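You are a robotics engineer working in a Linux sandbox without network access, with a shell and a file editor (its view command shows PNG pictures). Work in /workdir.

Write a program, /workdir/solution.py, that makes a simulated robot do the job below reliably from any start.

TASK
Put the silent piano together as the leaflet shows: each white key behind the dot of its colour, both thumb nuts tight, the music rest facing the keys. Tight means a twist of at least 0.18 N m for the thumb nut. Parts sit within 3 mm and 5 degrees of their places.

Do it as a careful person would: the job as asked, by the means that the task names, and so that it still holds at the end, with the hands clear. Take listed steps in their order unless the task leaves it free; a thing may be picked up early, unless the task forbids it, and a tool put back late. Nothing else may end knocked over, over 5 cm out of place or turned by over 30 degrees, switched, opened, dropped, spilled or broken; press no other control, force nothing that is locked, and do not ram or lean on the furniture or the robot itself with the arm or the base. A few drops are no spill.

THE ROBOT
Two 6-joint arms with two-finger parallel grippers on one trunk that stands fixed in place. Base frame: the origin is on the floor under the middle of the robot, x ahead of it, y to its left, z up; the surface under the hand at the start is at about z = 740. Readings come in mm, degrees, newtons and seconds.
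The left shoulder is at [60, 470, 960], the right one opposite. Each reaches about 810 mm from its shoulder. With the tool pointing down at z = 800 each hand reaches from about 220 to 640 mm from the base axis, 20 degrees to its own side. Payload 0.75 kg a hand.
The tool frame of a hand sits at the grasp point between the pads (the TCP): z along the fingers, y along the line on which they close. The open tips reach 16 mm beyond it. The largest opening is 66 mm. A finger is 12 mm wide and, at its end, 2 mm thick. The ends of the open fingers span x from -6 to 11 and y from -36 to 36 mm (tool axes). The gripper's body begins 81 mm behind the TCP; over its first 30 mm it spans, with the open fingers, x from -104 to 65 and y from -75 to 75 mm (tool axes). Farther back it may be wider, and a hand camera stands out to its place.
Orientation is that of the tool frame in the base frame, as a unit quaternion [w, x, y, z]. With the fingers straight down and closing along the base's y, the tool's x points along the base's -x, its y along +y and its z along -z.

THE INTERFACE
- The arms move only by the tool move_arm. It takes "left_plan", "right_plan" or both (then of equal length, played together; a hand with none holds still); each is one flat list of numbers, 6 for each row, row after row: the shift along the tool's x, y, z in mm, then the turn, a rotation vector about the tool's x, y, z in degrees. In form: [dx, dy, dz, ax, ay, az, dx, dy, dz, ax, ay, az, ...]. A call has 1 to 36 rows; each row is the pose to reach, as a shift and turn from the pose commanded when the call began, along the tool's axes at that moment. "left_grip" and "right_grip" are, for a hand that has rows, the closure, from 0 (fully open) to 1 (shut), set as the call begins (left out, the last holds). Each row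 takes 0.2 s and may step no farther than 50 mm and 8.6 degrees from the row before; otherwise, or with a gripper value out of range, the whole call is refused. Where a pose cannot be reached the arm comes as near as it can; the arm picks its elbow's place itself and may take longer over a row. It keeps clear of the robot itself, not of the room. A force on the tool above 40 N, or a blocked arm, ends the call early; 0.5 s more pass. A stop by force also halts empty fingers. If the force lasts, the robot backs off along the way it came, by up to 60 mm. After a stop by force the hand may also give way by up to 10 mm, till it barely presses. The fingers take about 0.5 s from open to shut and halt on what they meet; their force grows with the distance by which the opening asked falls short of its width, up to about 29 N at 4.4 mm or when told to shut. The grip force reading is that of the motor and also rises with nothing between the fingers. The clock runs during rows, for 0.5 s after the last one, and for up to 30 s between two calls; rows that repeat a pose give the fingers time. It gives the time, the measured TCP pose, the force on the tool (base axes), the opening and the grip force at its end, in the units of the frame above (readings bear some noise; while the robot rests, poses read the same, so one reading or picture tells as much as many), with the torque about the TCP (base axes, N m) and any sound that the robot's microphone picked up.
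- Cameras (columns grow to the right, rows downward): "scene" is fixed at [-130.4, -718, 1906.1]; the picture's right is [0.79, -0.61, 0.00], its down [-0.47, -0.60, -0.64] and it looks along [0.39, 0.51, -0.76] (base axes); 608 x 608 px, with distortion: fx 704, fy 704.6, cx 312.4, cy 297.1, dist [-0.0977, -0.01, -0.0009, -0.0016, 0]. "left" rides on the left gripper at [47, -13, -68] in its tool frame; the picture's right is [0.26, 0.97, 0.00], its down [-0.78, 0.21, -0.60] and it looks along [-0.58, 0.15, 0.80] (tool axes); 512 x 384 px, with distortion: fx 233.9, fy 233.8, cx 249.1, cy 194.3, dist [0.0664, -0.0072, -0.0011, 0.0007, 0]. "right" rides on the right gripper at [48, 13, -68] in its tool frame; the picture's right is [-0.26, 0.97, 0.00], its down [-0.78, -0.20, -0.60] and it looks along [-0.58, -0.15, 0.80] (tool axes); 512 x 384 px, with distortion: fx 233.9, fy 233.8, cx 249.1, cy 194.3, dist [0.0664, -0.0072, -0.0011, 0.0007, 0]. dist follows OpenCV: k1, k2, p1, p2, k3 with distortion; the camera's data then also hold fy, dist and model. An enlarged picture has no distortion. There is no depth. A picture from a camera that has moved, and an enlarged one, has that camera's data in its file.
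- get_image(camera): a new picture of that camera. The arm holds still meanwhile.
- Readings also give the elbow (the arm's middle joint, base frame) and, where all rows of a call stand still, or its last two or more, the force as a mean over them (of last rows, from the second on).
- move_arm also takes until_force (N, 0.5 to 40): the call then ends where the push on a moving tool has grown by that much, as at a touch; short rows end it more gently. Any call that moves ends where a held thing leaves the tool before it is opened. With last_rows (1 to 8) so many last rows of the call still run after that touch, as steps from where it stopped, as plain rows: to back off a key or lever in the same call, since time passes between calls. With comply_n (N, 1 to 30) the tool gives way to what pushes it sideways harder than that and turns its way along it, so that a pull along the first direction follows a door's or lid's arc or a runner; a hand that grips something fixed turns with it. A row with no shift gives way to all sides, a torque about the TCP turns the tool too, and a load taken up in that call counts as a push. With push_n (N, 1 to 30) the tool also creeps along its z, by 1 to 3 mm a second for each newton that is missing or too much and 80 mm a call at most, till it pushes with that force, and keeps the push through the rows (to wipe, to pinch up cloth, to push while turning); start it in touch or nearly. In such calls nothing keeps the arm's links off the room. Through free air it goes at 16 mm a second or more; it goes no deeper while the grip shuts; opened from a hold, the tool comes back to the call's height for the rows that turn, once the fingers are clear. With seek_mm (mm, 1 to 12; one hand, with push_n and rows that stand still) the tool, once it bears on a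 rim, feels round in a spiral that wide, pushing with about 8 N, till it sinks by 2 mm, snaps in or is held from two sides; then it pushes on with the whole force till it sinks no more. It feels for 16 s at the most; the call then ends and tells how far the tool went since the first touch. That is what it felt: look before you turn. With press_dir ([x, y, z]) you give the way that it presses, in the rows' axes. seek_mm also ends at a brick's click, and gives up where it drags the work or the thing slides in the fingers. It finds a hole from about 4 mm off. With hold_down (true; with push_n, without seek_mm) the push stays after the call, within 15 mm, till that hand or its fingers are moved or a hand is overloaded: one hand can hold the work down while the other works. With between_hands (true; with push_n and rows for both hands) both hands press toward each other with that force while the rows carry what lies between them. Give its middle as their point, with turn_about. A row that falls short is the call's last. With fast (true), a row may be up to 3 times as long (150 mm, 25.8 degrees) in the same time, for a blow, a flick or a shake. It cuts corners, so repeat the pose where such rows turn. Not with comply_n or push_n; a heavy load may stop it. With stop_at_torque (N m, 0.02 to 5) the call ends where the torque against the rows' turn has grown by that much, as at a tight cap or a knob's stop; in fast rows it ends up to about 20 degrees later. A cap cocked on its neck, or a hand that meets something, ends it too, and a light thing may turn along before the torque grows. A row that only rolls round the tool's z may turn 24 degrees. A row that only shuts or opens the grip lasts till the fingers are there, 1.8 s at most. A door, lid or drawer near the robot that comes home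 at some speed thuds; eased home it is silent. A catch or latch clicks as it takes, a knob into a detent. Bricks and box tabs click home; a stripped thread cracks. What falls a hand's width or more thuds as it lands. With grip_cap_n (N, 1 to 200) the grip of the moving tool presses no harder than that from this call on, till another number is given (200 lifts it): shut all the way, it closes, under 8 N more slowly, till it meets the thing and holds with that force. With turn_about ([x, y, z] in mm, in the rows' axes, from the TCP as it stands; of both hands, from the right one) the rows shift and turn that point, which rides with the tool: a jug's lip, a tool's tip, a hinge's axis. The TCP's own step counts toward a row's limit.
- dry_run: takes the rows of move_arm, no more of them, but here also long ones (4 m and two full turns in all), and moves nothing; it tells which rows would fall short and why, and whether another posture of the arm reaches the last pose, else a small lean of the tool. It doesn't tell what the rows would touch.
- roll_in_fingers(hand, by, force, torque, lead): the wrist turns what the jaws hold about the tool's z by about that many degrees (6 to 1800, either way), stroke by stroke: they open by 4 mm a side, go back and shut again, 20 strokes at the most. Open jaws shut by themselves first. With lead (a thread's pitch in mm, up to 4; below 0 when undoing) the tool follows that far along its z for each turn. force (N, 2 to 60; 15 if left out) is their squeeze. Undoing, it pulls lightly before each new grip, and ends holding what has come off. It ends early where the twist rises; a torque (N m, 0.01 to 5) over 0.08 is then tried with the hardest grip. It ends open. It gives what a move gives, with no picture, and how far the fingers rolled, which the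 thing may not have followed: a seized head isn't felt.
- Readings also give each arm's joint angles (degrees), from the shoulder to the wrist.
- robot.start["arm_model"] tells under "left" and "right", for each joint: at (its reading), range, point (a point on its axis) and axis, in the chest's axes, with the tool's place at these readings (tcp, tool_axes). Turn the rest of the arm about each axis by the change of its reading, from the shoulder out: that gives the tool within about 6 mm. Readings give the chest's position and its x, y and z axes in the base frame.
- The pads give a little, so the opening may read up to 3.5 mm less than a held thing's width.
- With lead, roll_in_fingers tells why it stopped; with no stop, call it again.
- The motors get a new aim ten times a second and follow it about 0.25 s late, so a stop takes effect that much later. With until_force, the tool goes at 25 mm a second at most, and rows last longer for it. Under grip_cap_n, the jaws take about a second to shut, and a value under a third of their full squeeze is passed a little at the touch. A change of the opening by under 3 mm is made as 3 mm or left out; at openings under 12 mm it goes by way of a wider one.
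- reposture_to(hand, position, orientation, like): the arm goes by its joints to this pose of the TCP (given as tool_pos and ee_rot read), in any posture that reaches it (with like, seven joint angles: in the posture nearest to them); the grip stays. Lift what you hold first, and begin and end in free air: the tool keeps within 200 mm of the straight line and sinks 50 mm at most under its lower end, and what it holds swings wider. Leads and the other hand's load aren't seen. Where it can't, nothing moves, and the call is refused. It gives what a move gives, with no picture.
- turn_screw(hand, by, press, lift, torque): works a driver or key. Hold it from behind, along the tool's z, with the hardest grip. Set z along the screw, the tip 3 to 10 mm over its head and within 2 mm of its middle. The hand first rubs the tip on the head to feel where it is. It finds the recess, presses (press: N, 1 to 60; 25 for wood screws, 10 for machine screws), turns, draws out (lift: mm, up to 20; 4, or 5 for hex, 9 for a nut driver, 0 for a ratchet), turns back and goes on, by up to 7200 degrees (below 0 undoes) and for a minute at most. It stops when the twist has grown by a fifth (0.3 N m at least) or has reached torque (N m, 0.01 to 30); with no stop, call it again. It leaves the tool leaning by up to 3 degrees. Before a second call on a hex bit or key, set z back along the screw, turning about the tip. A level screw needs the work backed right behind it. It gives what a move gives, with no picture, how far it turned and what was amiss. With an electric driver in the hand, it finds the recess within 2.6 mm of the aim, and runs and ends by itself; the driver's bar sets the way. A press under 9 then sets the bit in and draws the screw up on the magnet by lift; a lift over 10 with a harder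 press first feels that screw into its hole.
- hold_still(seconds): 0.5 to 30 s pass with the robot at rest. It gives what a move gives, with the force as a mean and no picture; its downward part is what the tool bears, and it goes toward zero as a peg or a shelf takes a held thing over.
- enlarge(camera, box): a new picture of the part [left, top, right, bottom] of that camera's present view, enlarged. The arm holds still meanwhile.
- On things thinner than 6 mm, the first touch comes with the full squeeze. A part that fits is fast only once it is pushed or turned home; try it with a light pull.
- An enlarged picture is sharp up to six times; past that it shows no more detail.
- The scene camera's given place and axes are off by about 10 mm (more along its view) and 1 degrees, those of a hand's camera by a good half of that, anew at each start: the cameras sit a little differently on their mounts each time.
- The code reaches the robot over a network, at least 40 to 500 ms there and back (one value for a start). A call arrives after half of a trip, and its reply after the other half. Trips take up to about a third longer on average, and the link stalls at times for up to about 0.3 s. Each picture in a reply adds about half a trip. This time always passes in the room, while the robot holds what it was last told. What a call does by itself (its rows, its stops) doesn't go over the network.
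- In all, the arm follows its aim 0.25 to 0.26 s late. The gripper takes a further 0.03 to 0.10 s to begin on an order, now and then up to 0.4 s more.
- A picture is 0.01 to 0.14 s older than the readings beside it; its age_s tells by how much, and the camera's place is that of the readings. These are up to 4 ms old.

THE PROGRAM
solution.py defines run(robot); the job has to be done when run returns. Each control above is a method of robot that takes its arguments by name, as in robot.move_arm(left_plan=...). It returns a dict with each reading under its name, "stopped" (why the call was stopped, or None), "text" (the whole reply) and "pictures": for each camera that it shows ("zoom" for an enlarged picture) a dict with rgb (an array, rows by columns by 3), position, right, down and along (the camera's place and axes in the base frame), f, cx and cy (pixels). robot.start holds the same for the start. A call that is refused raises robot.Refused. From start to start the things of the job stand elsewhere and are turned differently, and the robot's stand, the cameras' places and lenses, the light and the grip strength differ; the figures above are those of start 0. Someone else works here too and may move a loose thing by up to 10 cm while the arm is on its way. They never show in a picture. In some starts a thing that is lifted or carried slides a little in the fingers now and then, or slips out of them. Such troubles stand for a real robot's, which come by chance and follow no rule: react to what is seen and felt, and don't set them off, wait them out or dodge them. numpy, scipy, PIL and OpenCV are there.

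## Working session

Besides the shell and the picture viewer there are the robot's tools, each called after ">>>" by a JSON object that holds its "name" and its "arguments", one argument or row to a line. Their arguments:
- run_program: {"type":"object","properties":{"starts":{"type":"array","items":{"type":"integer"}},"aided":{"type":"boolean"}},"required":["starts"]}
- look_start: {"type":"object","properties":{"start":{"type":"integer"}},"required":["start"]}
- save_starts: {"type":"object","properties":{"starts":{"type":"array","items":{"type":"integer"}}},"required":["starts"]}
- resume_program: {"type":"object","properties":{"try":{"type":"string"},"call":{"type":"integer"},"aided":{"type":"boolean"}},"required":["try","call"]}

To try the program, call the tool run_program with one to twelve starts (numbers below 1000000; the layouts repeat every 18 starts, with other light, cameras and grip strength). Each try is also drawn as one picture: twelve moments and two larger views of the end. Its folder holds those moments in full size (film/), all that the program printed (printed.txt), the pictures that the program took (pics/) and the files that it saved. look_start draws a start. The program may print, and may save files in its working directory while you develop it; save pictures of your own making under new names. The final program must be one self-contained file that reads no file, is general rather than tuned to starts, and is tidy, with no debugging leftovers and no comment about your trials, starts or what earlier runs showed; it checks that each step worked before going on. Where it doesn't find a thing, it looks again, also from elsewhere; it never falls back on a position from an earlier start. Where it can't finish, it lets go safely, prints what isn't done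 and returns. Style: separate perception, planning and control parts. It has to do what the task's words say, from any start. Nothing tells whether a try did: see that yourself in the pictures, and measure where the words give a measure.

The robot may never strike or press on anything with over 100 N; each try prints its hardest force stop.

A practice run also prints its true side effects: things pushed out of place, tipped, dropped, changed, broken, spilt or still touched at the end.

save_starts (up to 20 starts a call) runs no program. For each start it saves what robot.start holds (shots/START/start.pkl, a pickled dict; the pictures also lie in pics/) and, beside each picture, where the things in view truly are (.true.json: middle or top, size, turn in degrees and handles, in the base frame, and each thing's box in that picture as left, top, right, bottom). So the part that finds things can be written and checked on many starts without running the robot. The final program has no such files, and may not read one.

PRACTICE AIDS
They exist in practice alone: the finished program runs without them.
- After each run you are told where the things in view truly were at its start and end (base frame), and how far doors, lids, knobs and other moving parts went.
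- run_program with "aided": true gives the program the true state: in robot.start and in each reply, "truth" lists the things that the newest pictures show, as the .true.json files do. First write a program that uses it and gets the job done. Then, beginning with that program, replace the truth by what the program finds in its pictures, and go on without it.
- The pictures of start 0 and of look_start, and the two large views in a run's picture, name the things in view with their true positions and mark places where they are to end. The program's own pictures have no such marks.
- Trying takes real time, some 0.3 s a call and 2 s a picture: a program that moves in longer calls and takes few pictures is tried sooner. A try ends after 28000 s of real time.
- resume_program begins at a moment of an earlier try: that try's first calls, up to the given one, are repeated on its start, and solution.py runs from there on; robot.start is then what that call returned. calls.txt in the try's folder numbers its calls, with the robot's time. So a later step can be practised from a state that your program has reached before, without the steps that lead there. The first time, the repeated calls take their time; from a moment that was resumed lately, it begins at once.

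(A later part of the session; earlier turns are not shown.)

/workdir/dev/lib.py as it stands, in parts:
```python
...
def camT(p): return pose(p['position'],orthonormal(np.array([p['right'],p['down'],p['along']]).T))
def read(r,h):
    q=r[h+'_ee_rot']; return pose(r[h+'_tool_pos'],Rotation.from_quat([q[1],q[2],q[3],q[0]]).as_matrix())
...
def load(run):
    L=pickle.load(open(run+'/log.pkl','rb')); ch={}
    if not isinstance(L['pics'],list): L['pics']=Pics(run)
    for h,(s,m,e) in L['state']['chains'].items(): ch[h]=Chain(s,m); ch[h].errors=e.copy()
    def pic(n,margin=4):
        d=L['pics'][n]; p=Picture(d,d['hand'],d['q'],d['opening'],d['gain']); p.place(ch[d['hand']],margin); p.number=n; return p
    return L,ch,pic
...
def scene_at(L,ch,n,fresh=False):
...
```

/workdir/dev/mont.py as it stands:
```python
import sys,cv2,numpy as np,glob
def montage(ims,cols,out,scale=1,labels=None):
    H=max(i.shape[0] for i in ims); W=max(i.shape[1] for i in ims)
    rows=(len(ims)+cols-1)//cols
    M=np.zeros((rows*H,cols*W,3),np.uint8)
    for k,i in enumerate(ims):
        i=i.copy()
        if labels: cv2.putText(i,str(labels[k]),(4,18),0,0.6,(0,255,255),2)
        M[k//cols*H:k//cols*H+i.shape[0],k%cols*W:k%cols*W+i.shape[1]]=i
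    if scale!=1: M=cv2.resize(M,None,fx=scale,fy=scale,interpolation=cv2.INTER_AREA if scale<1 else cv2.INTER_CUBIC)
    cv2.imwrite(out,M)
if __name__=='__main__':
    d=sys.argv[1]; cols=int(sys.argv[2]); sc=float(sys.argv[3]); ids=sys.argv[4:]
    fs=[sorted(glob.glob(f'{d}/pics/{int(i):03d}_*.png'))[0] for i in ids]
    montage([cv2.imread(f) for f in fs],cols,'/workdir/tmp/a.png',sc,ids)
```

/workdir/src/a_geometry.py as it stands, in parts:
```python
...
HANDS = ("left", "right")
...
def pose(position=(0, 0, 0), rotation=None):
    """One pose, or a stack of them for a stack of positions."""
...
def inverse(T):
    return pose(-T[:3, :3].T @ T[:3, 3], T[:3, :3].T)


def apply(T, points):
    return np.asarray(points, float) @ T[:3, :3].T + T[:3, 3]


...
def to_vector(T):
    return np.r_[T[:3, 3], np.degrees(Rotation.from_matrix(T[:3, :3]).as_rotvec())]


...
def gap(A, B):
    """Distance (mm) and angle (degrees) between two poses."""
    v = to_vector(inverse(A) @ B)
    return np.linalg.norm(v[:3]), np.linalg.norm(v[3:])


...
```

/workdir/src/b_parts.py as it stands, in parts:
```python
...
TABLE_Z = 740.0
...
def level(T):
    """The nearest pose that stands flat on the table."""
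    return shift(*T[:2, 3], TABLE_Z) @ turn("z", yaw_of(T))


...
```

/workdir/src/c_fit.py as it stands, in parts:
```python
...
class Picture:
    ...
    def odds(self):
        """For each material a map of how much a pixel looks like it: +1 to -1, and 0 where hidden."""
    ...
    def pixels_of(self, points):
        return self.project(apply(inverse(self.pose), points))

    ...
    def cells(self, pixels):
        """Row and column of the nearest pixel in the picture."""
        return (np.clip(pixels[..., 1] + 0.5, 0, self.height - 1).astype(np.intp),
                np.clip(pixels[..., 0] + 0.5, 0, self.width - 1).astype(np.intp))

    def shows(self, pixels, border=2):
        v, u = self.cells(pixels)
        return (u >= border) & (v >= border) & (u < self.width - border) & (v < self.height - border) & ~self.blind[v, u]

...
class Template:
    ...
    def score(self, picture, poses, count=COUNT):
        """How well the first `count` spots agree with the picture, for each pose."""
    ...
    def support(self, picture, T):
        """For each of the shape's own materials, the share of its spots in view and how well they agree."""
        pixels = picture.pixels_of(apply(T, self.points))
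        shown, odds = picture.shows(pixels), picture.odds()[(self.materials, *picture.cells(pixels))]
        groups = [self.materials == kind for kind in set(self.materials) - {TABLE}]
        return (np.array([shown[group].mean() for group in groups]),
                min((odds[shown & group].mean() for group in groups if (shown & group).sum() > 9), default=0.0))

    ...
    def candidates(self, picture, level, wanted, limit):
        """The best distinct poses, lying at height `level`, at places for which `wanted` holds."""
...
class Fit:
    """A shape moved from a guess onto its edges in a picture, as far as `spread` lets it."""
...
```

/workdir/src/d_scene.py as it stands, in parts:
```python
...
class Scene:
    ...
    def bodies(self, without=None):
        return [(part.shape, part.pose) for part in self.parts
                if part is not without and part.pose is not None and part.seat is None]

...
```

```bash
cd /workdir && cat > tmp/b3.py <<'E'
exec(open('/workdir/dev/lib.py').read())
allv=[]
for s in (1,2,4,5,7,9,11):
    L,ch,pic=load('runs/014_start%d'%s); C=L['calls']; M={h:inverse(read(L['start'],h))@camT(L['start']['pictures'][h]) for h in HANDS}; out=[]
    for n in range(min(len(L['pics']),240)):
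        d=L['pics'][n]; h=d['hand']; prev=[k for k in range(d['call']) if 'clock' in C[k][2]]; r=C[prev[-1]][2]
        v=to_vector(inverse(read(r,h)@M[h])@camT(d)); out.append(v)
        if np.linalg.norm(v[:3])>2.8: kw=C[prev[-1]][1]; print(s,n,v,'rows',len(kw.get(h+'_plan',[]))//6,'dt %.1f'%(r['clock']-C[prev[-2]][2]['clock']),'last step',np.diff(np.reshape(kw.get(h+'_plan',[0]*12),(-1,6)),axis=0)[-1:,:3].round(1))
    out=np.array(out); print(s,'mean',out.mean(0),'mad',np.median(np.abs(out-np.median(out,0)),0)*1.5,np.percentile(np.linalg.norm(out[:,:3]-np.median(out[:,:3],0),axis=1),[50,75,90,97]))
print(d['position'],d['right'],r[h+'_tool_pos'],r[h+'_ee_rot'])
E
python3 tmp/b3.py | cut -c1-200 | head -40
```

```text
1 mean [ 0.32  0.39  0.22 -0.   -0.04 -0.07] mad [0.64 0.85 0.35 0.05 0.05 0.07] [0.81 0.99 1.47 1.78]
2 45 [ 1.07 -1.97  3.37  0.1   0.25  0.05] rows 20 dt 5.8 last step [[0. 0. 2.]]
2 84 [ 1.72  1.57 -3.29  0.16 -0.08  0.11] rows 3 dt 13.3 last step [[ 0.4 -0.1 -2. ]]
2 mean [ 0.41 -0.36 -0.21 -0.01  0.03 -0.01] mad [0.99 0.52 0.24 0.06 0.06 0.06] [0.93 1.12 1.33 1.58]
4 59 [-0.67  2.06  2.93 -0.08 -0.1  -0.15] rows 7 dt 1.9 last step [[-1.3 -0.9  1.3]]
4 mean [-0.41  1.01  0.79 -0.   -0.14 -0.07] mad [0.71 0.56 0.37 0.06 0.06 0.06] [0.94 1.55 2.82 3.74]
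5 95 [ 0.66 -0.36  5.15 -0.37  0.48  0.09] rows 11 dt 15.6 last step [[-0.5  0.3  1.9]]
5 mean [-0.37  0.03  0.16 -0.06  0.03 -0.03] mad [1.13 0.79 0.27 0.06 0.06 0.06] [1.05 1.32 1.51 1.7 ]
7 45 [ 1.78 -1.69 -1.38 -0.07  0.04 -0.01] rows 5 dt 2.0 last step [[ 1.2  0.1 -1.6]]
7 74 [ 1.88 -1.79 -1.19 -0.01  0.09  0.05] rows 4 dt 2.7 last step [[-1.  -0.1  1.7]]
7 75 [ 1.83 -1.85 -1.49 -0.03  0.09 -0.02] rows 5 dt 2.0 last step [[ 0.9  0.1 -1.8]]
7 76 [ 1.81 -1.74 -1.59 -0.08  0.07 -0.01] rows 9 dt 4.4 last step [[0.1 2.  0.3]]
7 89 [ 1.23 -1.27 -2.99 -0.07 -0.16 -0.12] rows 3 dt 1.5 last step [[ 0.7  0.1 -1.9]]
7 102 [ 2.04 -1.75 -0.85 -0.01  0.07 -0.  ] rows 17 dt 5.1 last step [[-1.3 -0.   1.5]]
7 106 [ 2.2  -1.93 -0.76 -0.02  0.06 -0.01] rows 7 dt 3.7 last step [[ 0.1  0.2 -2. ]]
7 108 [ 1.88 -1.82 -1.24 -0.08  0.02  0.04] rows 3 dt 1.5 last step [[ 0.6  0.1 -1.9]]
7 115 [ 2.15 -1.66 -1.16 -0.05 -0.04  0.06] rows 5 dt 1.9 last step [[ 1.2  0.1 -1.6]]
7 mean [ 0.39 -0.27 -0.27 -0.02  0.    0.02] mad [1.07 0.84 0.78 0.09 0.07 0.05] [1.13 1.83 2.42 2.55]
9 mean [0.49 0.64 0.59 0.02 0.1  0.02] mad [0.51 0.42 0.45 0.07 0.06 0.06] [0.69 1.21 2.3  2.52]
11 98 [-3.59  4.37 -7.66  0.18 -0.78 -0.48] rows 5 dt 16.1 last step [[ 0.4  0.1 -2. ]]
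11 mean [-0.38  0.03 -0.09 -0.03 -0.04 -0.  ] mad [1.54 0.62 0.32 0.09 0.07 0.06] [1.24 1.59 1.83 2.04]
[428.5 -43.  989.5] [ 0.96 -0.27 -0.08] [414.0, -73.7, 912.5] [-0.089, 0.71, 0.694, 0.077]
```

```bash
cd /workdir && cat > tmp/b4.py <<'E'
exec(open('/workdir/dev/lib.py').read())
for s,n0 in ((1,141),(5,95),(2,310)):
    L,ch,pic=load('runs/014_start%d'%s); bed=L['pics'][n0]['parts'][0][1]
    for n in range(n0+1,n0+12):
        sc=scene_at(L,ch,n); p=pic(n)
        if p.opening<60: continue
        T=sc.bed.template; sc.bed.pose=None
        f=Fit(p,sc.bed.shape,level(bed),sc.AT_REST,sc.bodies(sc.bed)); shown,ag=T.support(p,f.pose)
        pixels=p.pixels_of(apply(f.pose,T.points)); sh=p.shows(pixels); odds=p.odds()[(T.materials,*p.cells(pixels))]
        c=T.candidates(p,TABLE_Z,lambda P:np.linalg.norm(P-p.pose[:3,3],axis=1)<620,3)
        print(s,n,f.count,'%.2f'%f.share,'shown',shown,'odds',np.array([odds[sh&(T.materials==k)].mean() if (sh&(T.materials==k)).any() else 9 for k in sorted(set(T.materials))]),'score %.2f'%T.score(p,f.pose[None])[0],[np.round(gap(g,bed)) for g in c][:2])
    print(sorted(set(T.materials)),T.around_origin)
E
python3 tmp/b4.py 2>&1 | cut -c1-200 | head -40
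```

```text
1 143 1187 0.95 shown [0.93 0.95 1.   0.55 1.  ] odds [-0.27  0.99  0.94  0.9   0.67 -0.79] score 0.34 [array([3., 0.])]
1 144 1134 0.94 shown [1.   0.82 1.   0.68 1.  ] odds [-0.1   0.94  0.93  0.89  0.67 -0.96] score 0.34 []
1 145 1140 0.97 shown [0.82 1.   1.   0.68 1.  ] odds [-0.36  0.99  0.83  0.87  0.59 -0.65] score 0.33 []
1 146 1006 0.94 shown [0.97 0.38 1.   0.72 0.25] odds [-0.11  0.91  0.83  0.76  0.72 -1.  ] score 0.36 [array([14.,  3.])]
1 147 982 0.93 shown [0.78 0.95 1.   0.68 1.  ] odds [-0.31  0.99  0.89  0.94  0.63 -0.85] score 0.32 [array([7., 0.])]
1 148 941 0.97 shown [0.7  0.97 0.85 0.45 0.95] odds [ 0.2   0.99  0.9   0.78  0.7  -0.59] score 0.35 [array([7., 0.])]
1 149 1285 0.96 shown [1.   0.95 1.   0.93 1.  ] odds [-0.15  1.    0.96  0.94  0.8  -1.  ] score 0.41 [array([7., 0.])]
1 150 1186 0.97 shown [0.9  1.   1.   0.75 1.  ] odds [ 0.02  0.98  0.88  0.73  0.69 -0.82] score 0.37 []
1 151 1180 0.96 shown [0.93 1.   1.   0.95 1.  ] odds [-0.17  0.95  0.94  0.93  0.78 -1.  ] score 0.39 [array([7., 0.])]
1 152 0 0.00 shown [0. 0. 0. 0. 0.] odds [9 9 9 9 9 9] score 0.00 []
[np.int32(0), np.int32(1), np.int32(2), np.int32(3), np.int32(4), np.int32(5)] [1, 2, 4]
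5 97 1158 0.96 shown [0.93 0.4  1.   0.8  0.55] odds [ 0.07  1.    0.99  0.92  0.8  -0.18] score 0.47 [array([14.,  1.])]
5 98 1214 0.95 shown [0.72 0.88 0.88 0.57 1.  ] odds [ 0.04  0.99  0.97  0.9   0.67 -0.69] score 0.35 []
5 99 1158 0.93 shown [0.97 0.97 1.   0.82 1.  ] odds [-0.47  1.    0.98  0.92  0.65 -0.71] score 0.39 [array([14.,  1.])]
5 100 1268 0.87 shown [0.95 1.   1.   0.78 1.  ] odds [-0.01  1.    0.98  0.98  0.58 -0.83] score 0.42 [array([6., 2.])]
5 101 1106 0.91 shown [1.   0.75 1.   0.95 0.55] odds [-0.38  0.98  0.99  1.    0.59 -1.  ] score 0.41 []
5 102 949 0.91 shown [1.   0.85 1.   0.75 0.45] odds [ 0.36  0.92  1.    1.    0.61 -0.75] score 0.51 [array([14.,  1.])]
5 103 1156 0.94 shown [1.   0.7  1.   0.8  0.45] odds [-0.44  0.96  0.93  0.81  0.64 -0.64] score 0.40 []
5 104 1184 0.91 shown [1.   1.   1.   0.85 1.  ] odds [-0.32  0.99  0.99  1.    0.61 -0.83] score 0.40 []
5 105 85 1.00 shown [0.   0.   0.   0.12 0.  ] odds [1.   9.   9.   9.   0.99 9.  ] score 0.03 []
5 106 1088 0.77 shown [0.97 0.95 1.   0.65 0.75] odds [ 0.28  0.93  1.    0.94  0.54 -1.  ] score 0.41 [array([6., 1.])]
[np.int32(0), np.int32(1), np.int32(2), np.int32(3), np.int32(4), np.int32(5)] [1, 2, 3]
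2 312 884 0.91 shown [0.75 0.82 1.   0.55 0.4 ] odds [ 0.3   0.95  0.61  0.99  0.82 -1.  ] score 0.40 [array([19.,  4.])]
2 313 1067 0.94 shown [1.   0.53 1.   0.82 0.  ] odds [-0.24  1.    0.59  0.9   0.62  9.  ] score 0.43 [array([10.,  2.])]
2 314 1230 0.95 shown [1.   0.78 1.   0.78 1.  ] odds [-0.08  0.93  0.43  0.91  0.75 -0.22] score 0.42 [array([18.,  1.])]
2 315 1229 0.94 shown [0.9  0.97 1.   0.75 0.6 ] odds [-0.46  0.99  0.56  0.89  0.48 -0.84] score 0.31 []
2 316 1237 0.95 shown [0.93 0.97 0.97 0.78 1.  ] odds [ 0.02  0.9   0.55  0.82  0.79 -0.17] score 0.44 [array([10.,  1.])]
2 317 821 0.87 shown [0.9  0.88 1.   0.68 1.  ] odds [-0.03  0.99  0.41  0.89  0.81 -0.16] score 0.42 [array([10.,  1.])]
2 318 1176 0.96 shown [1.   0.95 1.   0.8  1.  ] odds [-0.32  0.98  0.42  0.85  0.74 -0.22] score 0.39 []
2 319 1283 0.96 shown [1.   0.8  1.   0.62 0.53] odds [ 0.33  0.8   0.41  0.84  0.63 -0.99] score 0.34 [array([10.,  4.])]
2 320 440 0.66 shown [0.45 0.17 0.65 0.45 0.  ] odds [-0.1   0.74  1.    1.    0.99  9.  ] score 0.26 [array([12.,  7.])]
2 321 1110 0.94 shown [0.9  0.95 0.85 0.82 1.  ] odds [ 0.01  0.97  0.76  0.87  0.77 -0.06] score 0.49 [array([10.,  1.])]
[np.int32(0), np.int32(1), np.int32(2), np.int32(3), np.int32(4), np.int32(5)] [1, 2, 3]
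```

```bash
cd /workdir && sed -n '503,512p;526,545p;672,710p' runs/014_start9/notes.txt | grep -v "  ease\|look " | cut -c1-170
```

```text
[523 1181] SCREW start stroke 300.0 end -310.0 tilt 0
[525 1184]   hold pic 165 [-0.17 -0.29  0.29 -0.11  0.06 -0.  ] n35 s0.97 d0.45
[525 1184] TROUBLE in confirm the key bed isn't where it was
[525 1184] RECOVER
[526 1187]   grip 0.0 -> 24.4
[527 1188] SET DOWN thumb nut [ 329.26 -328.14]
[531 1204]   grip 32.5 -> 32.2
[533 1206]   confirm thumb nut pic 166 [-0.87 -0.48  0.12 -0.   -0.    0.  ] - - - n53 s1.00 d0.34
[535 1214] FETCH thumb nut right 0,4/0 yaw90 cost 0.0 at [ 328.61 -327.29] 
[549 1249]   bed pic 171 [-0.35  0.55  0.49  0.03  0.05 -0.01] n193 s0.57 d0.20
[549 1249]   offsets [-1.03 -0.19 12.59]
[553 1258]   hold pic 172 [ 0.    0.02  0.09 -0.11 -0.    0.  ] n34 s0.97 d0.44
[553 1258]   bed pic 172 [-0.11 -0.1  -0.02 -0.07 -0.02  0.2 ] n126 s0.50 d0.29
[553 1258]   offsets [ 0.47 -0.71 11.49]
[553 1258] SCREW start stroke 300.0 end -307.5 tilt 0
[555 1260]   hold pic 173 [ 0.07 -0.41  0.15  0.1   0.    0.  ] n35 s1.00 d0.45
[555 1260] TROUBLE in confirm the key bed isn't where it was
[555 1260] RECOVER
[556 1263]   grip 0.0 -> 24.2
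[557 1265] SET DOWN thumb nut [ 329.06 -328.45]
[561 1279]   grip 32.5 -> 32.2
[563 1281]   confirm thumb nut pic 174 [-1.14 -0.47  0.11 -0.   -0.    0.  ] - - - n51 s1.00 d0.34
[565 1288] FETCH thumb nut right -2,3/0 yaw120 cost 0.0 at [ 328.23 -326.26] 
[567 1293]   confirm thumb nut pic 176 [-0.04 -1.04  0.17 -0.    0.   -0.  ] n53 s1.00 d0.34
[697 1591] RECOVER
[698 1594]   grip 0.0 -> 24.4
[699 1595] SET DOWN thumb nut [ 324.98 -326.75]
[702 1605]   grip 32.5 -> 32.2
[704 1607]   confirm thumb nut pic 214 [ 0.57  0.06  0.13 -0.   -0.   -0.  ] - - - n53 s1.00 d0.33
[708 1618] FETCH thumb nut right -2,-3/0 yaw-120 cost 0.0 at [ 325.62 -325.16] 
[710 1623]   confirm thumb nut pic 217 [ 0.64  0.13  0.18  0.01  0.   -0.  ] n53 s1.00 d0.33
[712 1628]   grip 0.0 -> 24.4
[714 1629]   hold pic 218 [-0.04 -0.14  0.15  0.24 -0.14 -0.  ] n36 s1.00 d0.44
[714 1629] INSERT thumb nut [109.  43.  57.] lift 0.0 q [  22.   44.   69.   -1.   66. -153.]
[716 1634]   hold pic 219 [-0.05 -0.01  0.08  0.11 -0.07  0.  ] n35 s0.97 d0.45
[716 1634]   bed pic 219 [-0.42 -0.77 -0.2   0.09 -0.09 -0.1 ] n218 s0.65 d0.16
[716 1634]   offsets [-0.88  0.86 25.25]
[719 1640]   hold pic 220 [-0.02 -0.01  0.11  0.14 -0.08 -0.  ] n36 s1.00 d0.44
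[719 1640]   bed pic 220 [ 0.33  0.29  0.27 -0.03  0.05  0.12] n162 s0.55 d0.17
[719 1640]   offsets [-0.11  0.19 11.87]
[719 1640] SCREW start stroke 300.0 end -302.5 tilt 0
[721 1642]   hold pic 221 [-0.09 -0.09  0.03  0.14 -0.09  0.  ] n34 s0.97 d0.44
[721 1642] TROUBLE in confirm the key bed isn't where it was
[721 1642] RECOVER
[722 1646]   grip 0.0 -> 24.4
[723 1648] SET DOWN thumb nut [ 326.22 -324.9 ]
[726 1656]   grip 32.5 -> 32.2
[728 1658]   confirm thumb nut pic 222 [ 0.19  0.22  0.18  0.   -0.    0.  ] - - - n53 s1.00 d0.33
[730 1666] FETCH thumb nut right -0,-4/0 yaw-90 cost 0.0 at [ 324.47 -324.48] 
[732 1673]   confirm thumb nut pic 224 [ 0.67  0.59  0.21  0.01  0.   -0.  ] n52 s1.00 d0.36
[734 1678]   grip 0.0 -> 24.2
[735 1680] move_arm stopped in row 3 (right hand): the held thing left the tool; the commanded pose is now the measured one ['stopped in row 3 (right hand): the held thin
[735 1680] TROUBLE in fetch the right arm was stopped in row 3 (right hand): the held thing left the tool; the commanded pose is now the measured one
[735 1680] RECOVER
[737 1682]   grip 0.0 -> 0.0
```

```bash
cd /workdir; ls; wc -l src/*.py dev/*.py; cat build.sh; cat tmp/ed.py
```

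```text
__pycache__
build.sh
cache
dev
pics
runs
shots
solution.py
src
start0
tmp
   201 src/a_geometry.py
   266 src/b_parts.py
   341 src/c_fit.py
   354 src/d_scene.py
   144 src/e_plan.py
   166 src/f_moves.py
   154 src/g_arm.py
   118 src/h_job.py
   346 src/i_job.py
    59 dev/base.py
    29 dev/base2.py
   161 dev/c_fit0.py
    36 dev/coarse0.py
    25 dev/dims.py
    13 dev/e1.py
    42 dev/e2.py
    18 dev/e3.py
    24 dev/e4.py
    32 dev/e5.py
    21 dev/e6.py
     9 dev/e7.py
    55 dev/e8.py
    16 dev/e9.py
    56 dev/geo.py
    19 dev/kin0.py
    56 dev/lib.py
     4 dev/mkcache.py
    78 dev/model0.py
    15 dev/mont.py
    13 dev/plot.py
     8 dev/show.py
    88 dev/trace.py
    26 dev/vis0.py
  2993 total
#!/bin/sh
# ./build.sh [experiment]  -> solution.py
cd /workdir; cat src/*.py > solution.py
if [ -n "$1" ]; then cat dev/trace.py dev/$1.py >> solution.py; fi
python3 -m py_compile solution.py
def sub(f,a,b,n=1):
    s=open(f).read(); assert s.count(a)>=1,(f,a); open(f,'w').write(s.replace(a,b) if n==0 else s.replace(a,b,n))
def span(f,a,b,new):
    s=open(f).read(); i=s.index(a); j=len(s) if b is None else s.index(b,i+1); open(f,'w').write(s[:i]+new+s[j:])
```

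```bash
cd /workdir; cat src/a_geometry.py src/b_parts.py
```

```text
from collections import Counter, namedtuple
from contextlib import suppress
from copy import copy
from functools import lru_cache
from itertools import product

import cv2
import numpy as np
from scipy.spatial.transform import Rotation

HANDS = ("left", "right")
UP = np.array([0.0, 0.0, 1.0])


class Trouble(Exception):
    """A step didn't go as planned; the job looks again and retries."""


class Stopped(Trouble):
    """A move ended early: at a touch, at a torque, or because the load left the hand."""


# ======================================================================
# Geometry.  Lengths are in mm; poses are 4 x 4 matrices.
# ======================================================================

def pose(position=(0, 0, 0), rotation=None):
    """One pose, or a stack of them for a stack of positions."""
    T = np.tile(np.eye(4), np.shape(position)[:-1] + (1, 1))
    T[..., :3, 3] = position
    if rotation is not None:
        T[..., :3, :3] = rotation
    return T


def turn(axis, degrees):
    """The pose that turns about the x, y or z axis."""
    c, s = np.cos(np.radians(degrees)), np.sin(np.radians(degrees))
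    i, j = {"x": (1, 2), "y": (2, 0), "z": (0, 1)}[axis]
    T = np.eye(4)
    T[i, i], T[i, j], T[j, i], T[j, j] = c, -s, s, c
    return T


def shift(x=0.0, y=0.0, z=0.0):
    return pose((x, y, z))


def raised(T, height):
    return shift(z=height) @ T


def inverse(T):
    return pose(-T[:3, :3].T @ T[:3, 3], T[:3, :3].T)


def apply(T, points):
    return np.asarray(points, float) @ T[:3, :3].T + T[:3, 3]


def from_vector(v):
    """The pose of a shift (mm) and a rotation vector (degrees)."""
    return pose(v[..., :3], Rotation.from_rotvec(np.radians(v[..., 3:])).as_matrix())


def to_vector(T):
    return np.r_[T[:3, 3], np.degrees(Rotation.from_matrix(T[:3, :3]).as_rotvec())]


def between(A, B, fraction):
    """The pose that far along the straight way from A to B."""
    return A @ from_vector(to_vector(inverse(A) @ B) * fraction)


def gap(A, B):
    """Distance (mm) and angle (degrees) between two poses."""
    v = to_vector(inverse(A) @ B)
    return np.linalg.norm(v[:3]), np.linalg.norm(v[3:])


def yaw_of(T):
    return np.degrees(np.arctan2(T[1, 0], T[0, 0]))


def lean_of(T):
    return np.degrees(np.arccos(np.clip(T[2, 2], -1, 1)))


def wrap(degrees):
    return (degrees + 180.0) % 360.0 - 180.0


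def unit(v):
    return v / np.maximum(np.linalg.norm(v, axis=-1, keepdims=True), 1e-9)


def orthonormal(R):
    u, _, vt = np.linalg.svd(R)
    return u @ vt


def adjoint(T):
    """Takes a small shift and turn given in T's axes to the axes that T is given in."""
    A = np.zeros((6, 6))
    A[:3, :3] = A[3:, 3:] = T[:3, :3]
    A[:3, 3:] = np.cross(T[:3, 3], T[:3, :3], axisb=0, axisc=0) * np.radians(1)
    return A


def spread_of(*deviations):
    """The covariance of a pose with these deviations in x, y, z (mm) and about them (degrees)."""
    return np.diag(np.square(np.ravel(deviations)).astype(float))


def grid(*axes):
    return np.stack(np.meshgrid(*axes, indexing="ij"), axis=-1).reshape(-1, len(axes))


def pointing(position, yaw=0.0, tilt=0.0, roll=0.0):
    """A tool pose with the fingers down, the camera toward `yaw` and the tips tilted that way."""
    return pose(position) @ turn("z", yaw) @ turn("x", roll) @ turn("y", -tilt) @ turn("x", 180)


class Chain:
    """Kinematics of one arm with its elbow up.

    `errors` holds what the readings don't tell: six joint offsets, the camera's
    misplacement on its mount and the shoulder's misplacement on the trunk.
    """

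    LOW = np.array([-120.0, -100.0, 14.0, -150.0, 14.0, -172.0])
    HIGH = np.array([120.0, 68.0, 160.0, 150.0, 122.0, 172.0])
    AXES = (2, 1, 1, 2, 1, 2)
    CRANK, UPPER, FORE, HAND = 59.55, 300.0, 300.0, 199.7

    def __init__(self, shoulder, mount=None):
        self.shoulder = np.asarray(shoulder, float)
        self.mount = mount
        self.errors = np.zeros(18)

    def base(self):
        return pose(self.shoulder) @ from_vector(self.errors[12:])

    def frames(self, q):
        """The frames of the six joints and of the tool."""
        links = (shift(), shift(), shift(self.CRANK, 0, self.UPPER), shift(0, 0, self.FORE), shift(), shift())
        frames, T = [], self.base()
        for link, axis, angle in zip(links, self.AXES, q + self.errors[:6]):
            T = T @ link @ turn("xyz"[axis], angle)
            frames.append(T)
        return frames + [T @ shift(0, 0, self.HAND)]

    def tool(self, q):
        return self.frames(q)[-1]

    def camera_in_tool(self):
        return self.mount @ from_vector(self.errors[6:12])

    def camera(self, q):
        return self.tool(q) @ self.camera_in_tool()

    def jacobian(self, q, at):
        """How a frame `at` that rides on the hand moves, in its own axes, with each joint."""
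        return np.stack([adjoint(inverse(at) @ frame)[:, 3 + axis]
                         for frame, axis in zip(self.frames(q), self.AXES)], axis=1)

    def sensitivity(self, q):
        """How the camera moves, in its own axes, with each of the errors."""
        camera = self.camera(q)
        return np.hstack([self.jacobian(q, camera), np.eye(6), adjoint(inverse(camera) @ self.base())])

    def joints(self, T):
        """Joint angles for one tool pose or a stack of them; NaN where the arm is too short."""
        T = inverse(self.base()) @ T
        x, y, z = np.moveaxis(T[..., :3, 3] - self.HAND * T[..., :3, 2], -1, 0)
        upper, crank = np.hypot(self.CRANK, self.UPPER), np.arctan2(self.CRANK, self.UPPER)
        span = np.sqrt(x * x + y * y + z * z)
        with np.errstate(invalid="ignore"):
            bend = np.arccos((span ** 2 - upper ** 2 - self.FORE ** 2) / (2 * upper * self.FORE))
            lift = np.arctan2(np.hypot(x, y), z) \
                - np.arccos((span ** 2 + upper ** 2 - self.FORE ** 2) / (2 * upper * span))
        waist, pitch = np.arctan2(y, x), lift + bend
        c, s, cp, sp = np.cos(waist), np.sin(waist), np.cos(pitch), np.sin(pitch)
        forearm = np.stack([np.stack([c * cp, s * cp, -sp], -1), np.stack([-s, c, 0 * c], -1),
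                            np.stack([c * sp, s * sp, cp], -1)], -2)
        R = forearm @ T[..., :3, :3]
        angles = [waist, lift - crank, bend + crank, np.arctan2(R[..., 1, 2], R[..., 0, 2]),
                  np.arccos(np.clip(R[..., 2, 2], -1, 1)), np.arctan2(R[..., 2, 1], -R[..., 2, 0])]
        return np.degrees(np.stack(angles, -1)) - self.errors[:6]

    def slack(self, q):
        """Degrees to the nearest joint limit; negative beyond it."""
        return np.nan_to_num(np.minimum(q - self.LOW, self.HIGH - q).min(-1), nan=-99.0)

    def gravity(self, q):
        """The torque (N m) that the arm's weight puts on each joint."""
        frames = self.frames(q)
        masses = ((1, (30, 0, 200), 0.8), (2, (0, 0, 130), 0.55), (4, (0, 0, 30), 0.3), (5, (-10, 0, 100), 0.6))
        return np.array([sum(np.cross(apply(frames[link], middle) - frame[:3, 3], -9.8e-3 * mass * UP) @ frame[:3, axis]
                             for link, middle, mass in masses if link >= joint)
                         for joint, (frame, axis) in enumerate(zip(frames, self.AXES))])


# ======================================================================
# The parts: their shapes, colours and places on the bed
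# ======================================================================

TABLE, IVORY, WOOD, EBONY, WALNUT, FELT, BRASS, STEEL, LEAD, HOLE, BORE, UNKNOWN, DOT = range(13)
DOT_NAMES = ("red", "orange", "yellow", "green", "teal", "blue", "purple", "pink")
COLOURS = np.array([
    (100, 122, 141), (214, 215, 213), (186, 163, 115), (56, 56, 54), (108, 85, 67), (152, 73, 75),
    (175, 145, 60), (185, 186, 186), (132, 133, 132), (30, 22, 15), (105, 82, 48), (100, 100, 100),
    (170, 82, 80), (212, 148, 90), (218, 203, 100), (90, 145, 92), (76, 148, 150), (72, 104, 164),
    (122, 94, 156), (212, 158, 176)], np.float32)

TABLE_Z = 740.0
PIN_X = np.r_[-30.8 - 13.99 * np.arange(4, -1, -1), -23.5 + 94 / 7 * (np.arange(7) + 0.5), 82.25]
WHITE_PINS, BLACK_PINS = (0, 2, 4, 5, 7, 9, 11, 12), (1, 3, 6, 8, 10)
PIN_Y, PIN_PITCH, PIN_TOP, KEY_SEAT, KEY_HEIGHT = 20.0, 74.0, 41.5, 23.5, 15.0
STUD_X, STUD_Y, STUD_TOP, RAIL_SEAT, RAIL_HEIGHT = 109.0, 43.0, 65.0, 43.0, 14.0
PEG_X, PEG_TOP = 55.0, 23.6
NUT_SIZE, NUT_HEIGHT = 25.5, 14.0
DOT_Y = -114.0
STEPS = ("white", "black", "rail", "nut", "rest")


def level(T):
    """The nearest pose that stands flat on the table."""
    return shift(*T[:2, 3], TABLE_Z) @ turn("z", yaw_of(T))


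class Solid:
    """A box or an upright cylinder of one material. `play` is how far (mm) it may lie from where it is thought to."""

    def __init__(self, frame, half, material, round=False, edges=True, bevel=0.0, play=0.0):
        self.frame, self.from_part = frame, inverse(frame)
        self.half, self.material = np.asarray(half, float), material
        self.round, self.edges, self.bevel, self.play = round, edges, bevel, play

    def moved(self, T, play):
        return Solid(T @ self.frame, self.half, self.material, self.round, self.edges, self.bevel, play)

    def corners(self):
        return apply(self.frame, grid((-1, 1), (-1, 1), (-1, 1)) * self.half)

    def outline(self):
        """Points on the edges, in units of the half sizes, and the edges' directions there."""
        if not self.edges:
            return np.zeros((0, 3)), np.zeros((0, 3))
        if self.round:
            a = np.linspace(0, 2 * np.pi, max(20, int(self.half[0] * 4)), endpoint=False)
            return np.c_[np.cos(a), np.sin(a), np.ones_like(a)], np.c_[-np.sin(a), np.cos(a), 0 * a]
        points, tangents = [], []
        for axis in range(3):
            steps = np.linspace(-1, 1, int(self.half[axis] / 0.7) + 1)[1:-1]
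            points.append(np.roll(grid((-1, 1), (-1, 1), steps), axis + 1, axis=1))
            tangents.append(np.tile(np.eye(3)[axis], (len(points[-1]), 1)))
        return np.concatenate(points), np.concatenate(tangents)


def box(x, y, z, material, edges=True, bevel=0.0):
    low, high = np.array([x, y, z], float).T
    return Solid(pose((low + high) / 2), np.abs(high - low) / 2, material, False, edges, bevel)


def post(x, y, z, diameter, material, edges=True):
    return Solid(shift(x, y, sum(z) / 2), (diameter / 2, diameter / 2, (z[1] - z[0]) / 2), material, True, edges)


def disc(x, y, z, diameter, material):
    return post(x, y, (z - 0.5, z + 0.05), diameter, material)


class Shape:
    """A rigid body made of solids, with the points of its edges."""

    def __init__(self, solids):
        self.solids = solids
        points, tangents, outward, traits = [], [], [], []
        for solid in solids:
            at, along = solid.outline()
            points.append(apply(solid.frame, at * solid.half))
            tangents.append(along @ solid.frame[:3, :3].T)
            outward.append((at * (1 - np.abs(along))) @ solid.frame[:3, :3].T)
            size = 2 * solid.half[0] if solid.round else 99.0
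            traits.append(np.tile((size, solid.bevel, max(solid.play, 0.35 * solid.bevel)), (len(at), 1)))
        self.points, self.tangents, self.outward = map(np.concatenate, (points, tangents, outward))
        self.sizes, self.bevels, self.plays = np.concatenate(traits).T
        corners = np.concatenate([solid.corners() for solid in solids])
        self.low, self.high = corners.min(0), corners.max(0)
        self.middle, self.extent = (self.high + self.low) / 2, (self.high - self.low) / 2

    def contains(self, points, margin):
        return np.any([(np.abs(apply(solid.from_part, points)) < solid.half + margin).all(-1) for solid in self.solids], axis=0)


def bed_shape():
    """The key bed: x runs to the player's right, y from the dots to the back."""
    inner = (-95.5, 95.5)
    solids = [box((-122, 122), (-140, 140), (0, 10.5), WALNUT, bevel=1.5),
              box(inner, (-140, -117), (0, 22), WALNUT, bevel=1.5),
              box(inner, (-102, -84), (10.5, 14.3), FELT)]
    for y in ((15, 25), (88, 126)):
        solids += [box(inner, y, (10.5, KEY_SEAT - 1.5), WALNUT, False), box(inner, y, (KEY_SEAT - 1.5, KEY_SEAT), FELT)]
    for side in (-1, 1):
        cheek = (side * 95.5, side * 122)
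        solids += [box(cheek, (-140, 27), (0, 31.4), WALNUT, bevel=1.5),
                   box(cheek, (27, 140), (0, RAIL_SEAT), WALNUT, bevel=1.5),
                   post(side * STUD_X, STUD_Y, (RAIL_SEAT, STUD_TOP), 6, UNKNOWN, False)]
    solids += [disc((i - 3.5) * 23.5, -128.3, 22, 17, DOT + i) for i in range(8)]
    solids += [post(x, y, (KEY_SEAT, PIN_TOP), 4, UNKNOWN, False) for x in PIN_X for y in (PIN_Y, PIN_Y + PIN_PITCH)]
    return Shape(solids)


def head_offset(note):
    return (note - 3.5) * 23.5 - PIN_X[WHITE_PINS[note]]


def stem_width(note):
    return 13.4 if note < 3 else 12.7 if note < 7 else 22.5


def key_tail(width):
    """The wooden half of a key, whose origin is under its front hole."""
    return [box((-width / 2, width / 2), (-8, 111), (0, KEY_HEIGHT), WOOD, bevel=0.4),
            disc(0, 0, KEY_HEIGHT, 4.6, BORE), disc(0, PIN_PITCH, KEY_HEIGHT, 4.6, BORE),
            disc(0, 91, KEY_HEIGHT, 9.1, LEAD), disc(0, 103, KEY_HEIGHT, 9.1, LEAD)]


def white_key_shape(note):
    width, head = stem_width(note), head_offset(note)
    return Shape(key_tail(width) + [
        box((-width / 2, width / 2), (-87, -8), (0, KEY_HEIGHT), IVORY, bevel=0.4),
        box((head - 11.25, head + 11.25), (-134, -87), (0, KEY_HEIGHT), IVORY, bevel=0.4),
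        disc(head, DOT_Y, KEY_HEIGHT, 16.9, DOT + note)])


def black_key_shape():
    return Shape(key_tail(12.4) + [box((-6.2, 6.2), (-85, -8), (0, KEY_HEIGHT), EBONY),
                                   box((-5.1, 5.1), (-80, -8), (KEY_HEIGHT, 26), EBONY)])


def rail_shape():
    solids = [box((-122, 122), (-14, 14), (0, RAIL_HEIGHT), WALNUT, bevel=1.0)]
    for side in (-1, 1):
        solids += [disc(side * STUD_X, 0, RAIL_HEIGHT, 7.7, HOLE),
                   post(side * PEG_X, 0, (RAIL_HEIGHT, PEG_TOP), 6, HOLE, False), disc(side * PEG_X, 0, PEG_TOP, 3.5, BRASS)]
    return Shape(solids)


def nut_shape():
    return Shape([post(0, 0, (0, NUT_HEIGHT), NUT_SIZE, BRASS), disc(0, 0, NUT_HEIGHT, 6.2, HOLE)])


def rest_shape():
    """The music rest, whose origin is midway between its holes; its ledge faces -y."""
    return Shape([box((-72, 72), (-12, 16), (0, 10), WOOD, bevel=0.8),
                  box((-70, 70), (10.5, 15.5), (10, 85.5), WOOD, bevel=0.8)]
                 + [disc(side * PEG_X, 0, 10, 7, BORE) for side in (-1, 1)])


class Seat:
    """A place on the bed for a part whose `holes` go `depth` mm down over pins; `turns` fit equally well."""

    def __init__(self, kind, position, holes, depth, turns=(0,), note=None, play=0.5):
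        self.kind, self.note, self.pose, self.depth, self.play = kind, note, pose(position), depth, play
        self.holes, self.turns = np.array(holes, float), np.stack([turn("z", yaw) for yaw in turns])

    def poses(self, bed):
        return bed @ self.pose @ self.turns

    def nearest(self, bed, T):
        return max(self.poses(bed), key=lambda goal: goal[:3, 0] @ T[:3, 0])

    def offsets(self, bed, T):
        """How far each hole of a part at T lies from its place."""
        return apply(inverse(self.nearest(bed, T)) @ T, self.holes) - self.holes


def seats_on_bed():
    key_holes, key_depth = [(0, 0, 0), (0, PIN_PITCH, 0)], PIN_TOP - KEY_SEAT
    rail_top = RAIL_SEAT + RAIL_HEIGHT
    return [*(Seat("white", (PIN_X[pin], PIN_Y, KEY_SEAT), key_holes, key_depth, note=note)
              for note, pin in enumerate(WHITE_PINS)),
            *(Seat("black", (PIN_X[pin], PIN_Y, KEY_SEAT), key_holes, key_depth) for pin in BLACK_PINS),
            Seat("rail", (0, STUD_Y, RAIL_SEAT), [(-STUD_X, 0, 0), (STUD_X, 0, 0)], STUD_TOP - RAIL_SEAT, (0, 180), play=1.2),
            *(Seat("nut", (x, STUD_Y, rail_top), [(0, 0, 0)], STUD_TOP - rail_top, range(0, 360, 15))
              for x in (-STUD_X, STUD_X)),
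            Seat("rest", (0, STUD_Y, rail_top), [(-PEG_X, 0, 0), (PEG_X, 0, 0)], PEG_TOP - RAIL_HEIGHT, play=1.5)]


def finger_corners(opening):
    """For each finger, in the tool's axes, the corners of a hull around it."""
    levels = (((-1.5, 8.5), (0, 2), 16), ((-20, 20), (3.5, 18), -25), ((-27, 24), (5, 23), -42),
              ((-27, 22), (5, 30), -45), ((-27, 22), (5, 36), -53), ((-27, 22), (5, 36), -60))
    section = [(x, y, z) for xs, ys, z in levels for x in xs for y in ys]
    return [(np.array(section, float) + (0, opening / 2, 0)) * (1, side, 1) for side in (-1, 1)]


def carriage_corners(opening):
    """The corners of the slides that carry the fingers."""
    return [grid((-45, -5), side * (opening / 2 + np.array([12, 70])), (-58, -44)) for side in (-1, 1)]


@lru_cache
def hand_points(opening):
    """Points on the hand in the tool's axes: those on the fingers' ends, and all the others."""
    ends, others = [], []
    for corners in finger_corners(opening):
        levels = corners.reshape(-1, 4, 3)
        for fraction in np.r_[0:0.6:0.075, 0.75, 1.0]:
            a, b, c, d = levels[0] + fraction * (levels[1] - levels[0])
            ring = np.concatenate([np.linspace(a, c, 5), np.linspace(b, d, 5)])
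            (ends if fraction < 0.6 else others).append(ring)
        others.append(levels[2])
    others += [grid((-25, 0, 22), np.linspace(-78, 78, 12), [-66]),
               grid((45, 65), (-26, 0, 26), [-62]),
               grid((-45, -60, -75, -90, -105), np.linspace(-33, 33, 5), [-88]),
               grid([-120], (-33, 0, 33), [-112])]
    return np.concatenate(ends), np.concatenate(others)


PAD = shift(3.6, 0, 15.5)


class Grasp:
    """A way to hold a part: `hold` is the tool's pose in the part's axes. Only an `exact` one serves to seat it."""

    def __init__(self, tips, yaw, tilt, width, cost, pad=PAD, exact=True):
        self.hold = pointing(tips, yaw, tilt) @ inverse(pad)
        self.hold[2, 3] += tips[2] - apply(self.hold @ PAD, [(-4.7, 0, 0), (4.7, 0, 0)])[:, 2].min()
        self.tilt, self.width, self.cost, self.exact = tilt, width, cost, exact
        self.opening, self.release = max(width + 13, 24.0), max(width + 7, 16.0)


def key_grasps(width, height, stations):
    return [Grasp((0, y, height), yaw, tilt, width, abs(y - 38) / 80 + abs(tilt - 20) / 50 + 0.4 * (yaw < 0))
            for y in stations for yaw in (90, -90) for tilt in (-25, -12, 0, 12, 22, 30, 38)]


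def white_key_grasps(note):
    head = [Grasp((head_offset(note), -100, 8.5), yaw, tilt, 22.5, 2.5) for yaw in (90, -90) for tilt in (-25, 0, 22, 35)]
    return key_grasps(stem_width(note), 8.5, (-68, -52, -36, -20, 22, 38, 54, 92)) + head


@lru_cache
def black_key_grasps():
    return key_grasps(12.4, 9.5, (-72, -56, -40, -24, 22, 38, 54, 92))


def rail_grasps():
    by_peg = [Grasp((x, 0, RAIL_HEIGHT + 1.5), yaw, tilt, 6.0, 4.0, exact=False)
              for x in (-PEG_X, PEG_X) for yaw in (90, -90) for tilt in (-12, 0, 12)]
    return by_peg + [Grasp((x, 0, 3.0), yaw, tilt, 28.0, (x / 50) ** 2 + abs(tilt - 15) / 50)
                     for x in range(-80, 81, 20) for yaw in (0, 180) for tilt in (-25, -12, 0, 12, 22, 30, 38)]


def rest_grasps():
    return [Grasp((x, 13, 66), yaw, tilt, 5.0, abs(x) / 100 + abs(tilt - 15) / 50)
            for x in (-55, -28, 0, 28, 55) for yaw in (0, 180) for tilt in (-30, -15, 0, 15, 30, 42, 52)]


@lru_cache
def nut_grasps():
    """An upright hand has the nut on its roll axis; a leaning one has it across the middle of the pads."""
    return [Grasp((0, 0, 3.5), yaw, -tilt, NUT_SIZE, tilt / 6, PAD @ shift(z=-2) if tilt else shift(z=15.5))
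            for yaw in range(0, 360, 30) for tilt in (0, 8, 14, 20, 26, 32, 37)]
```

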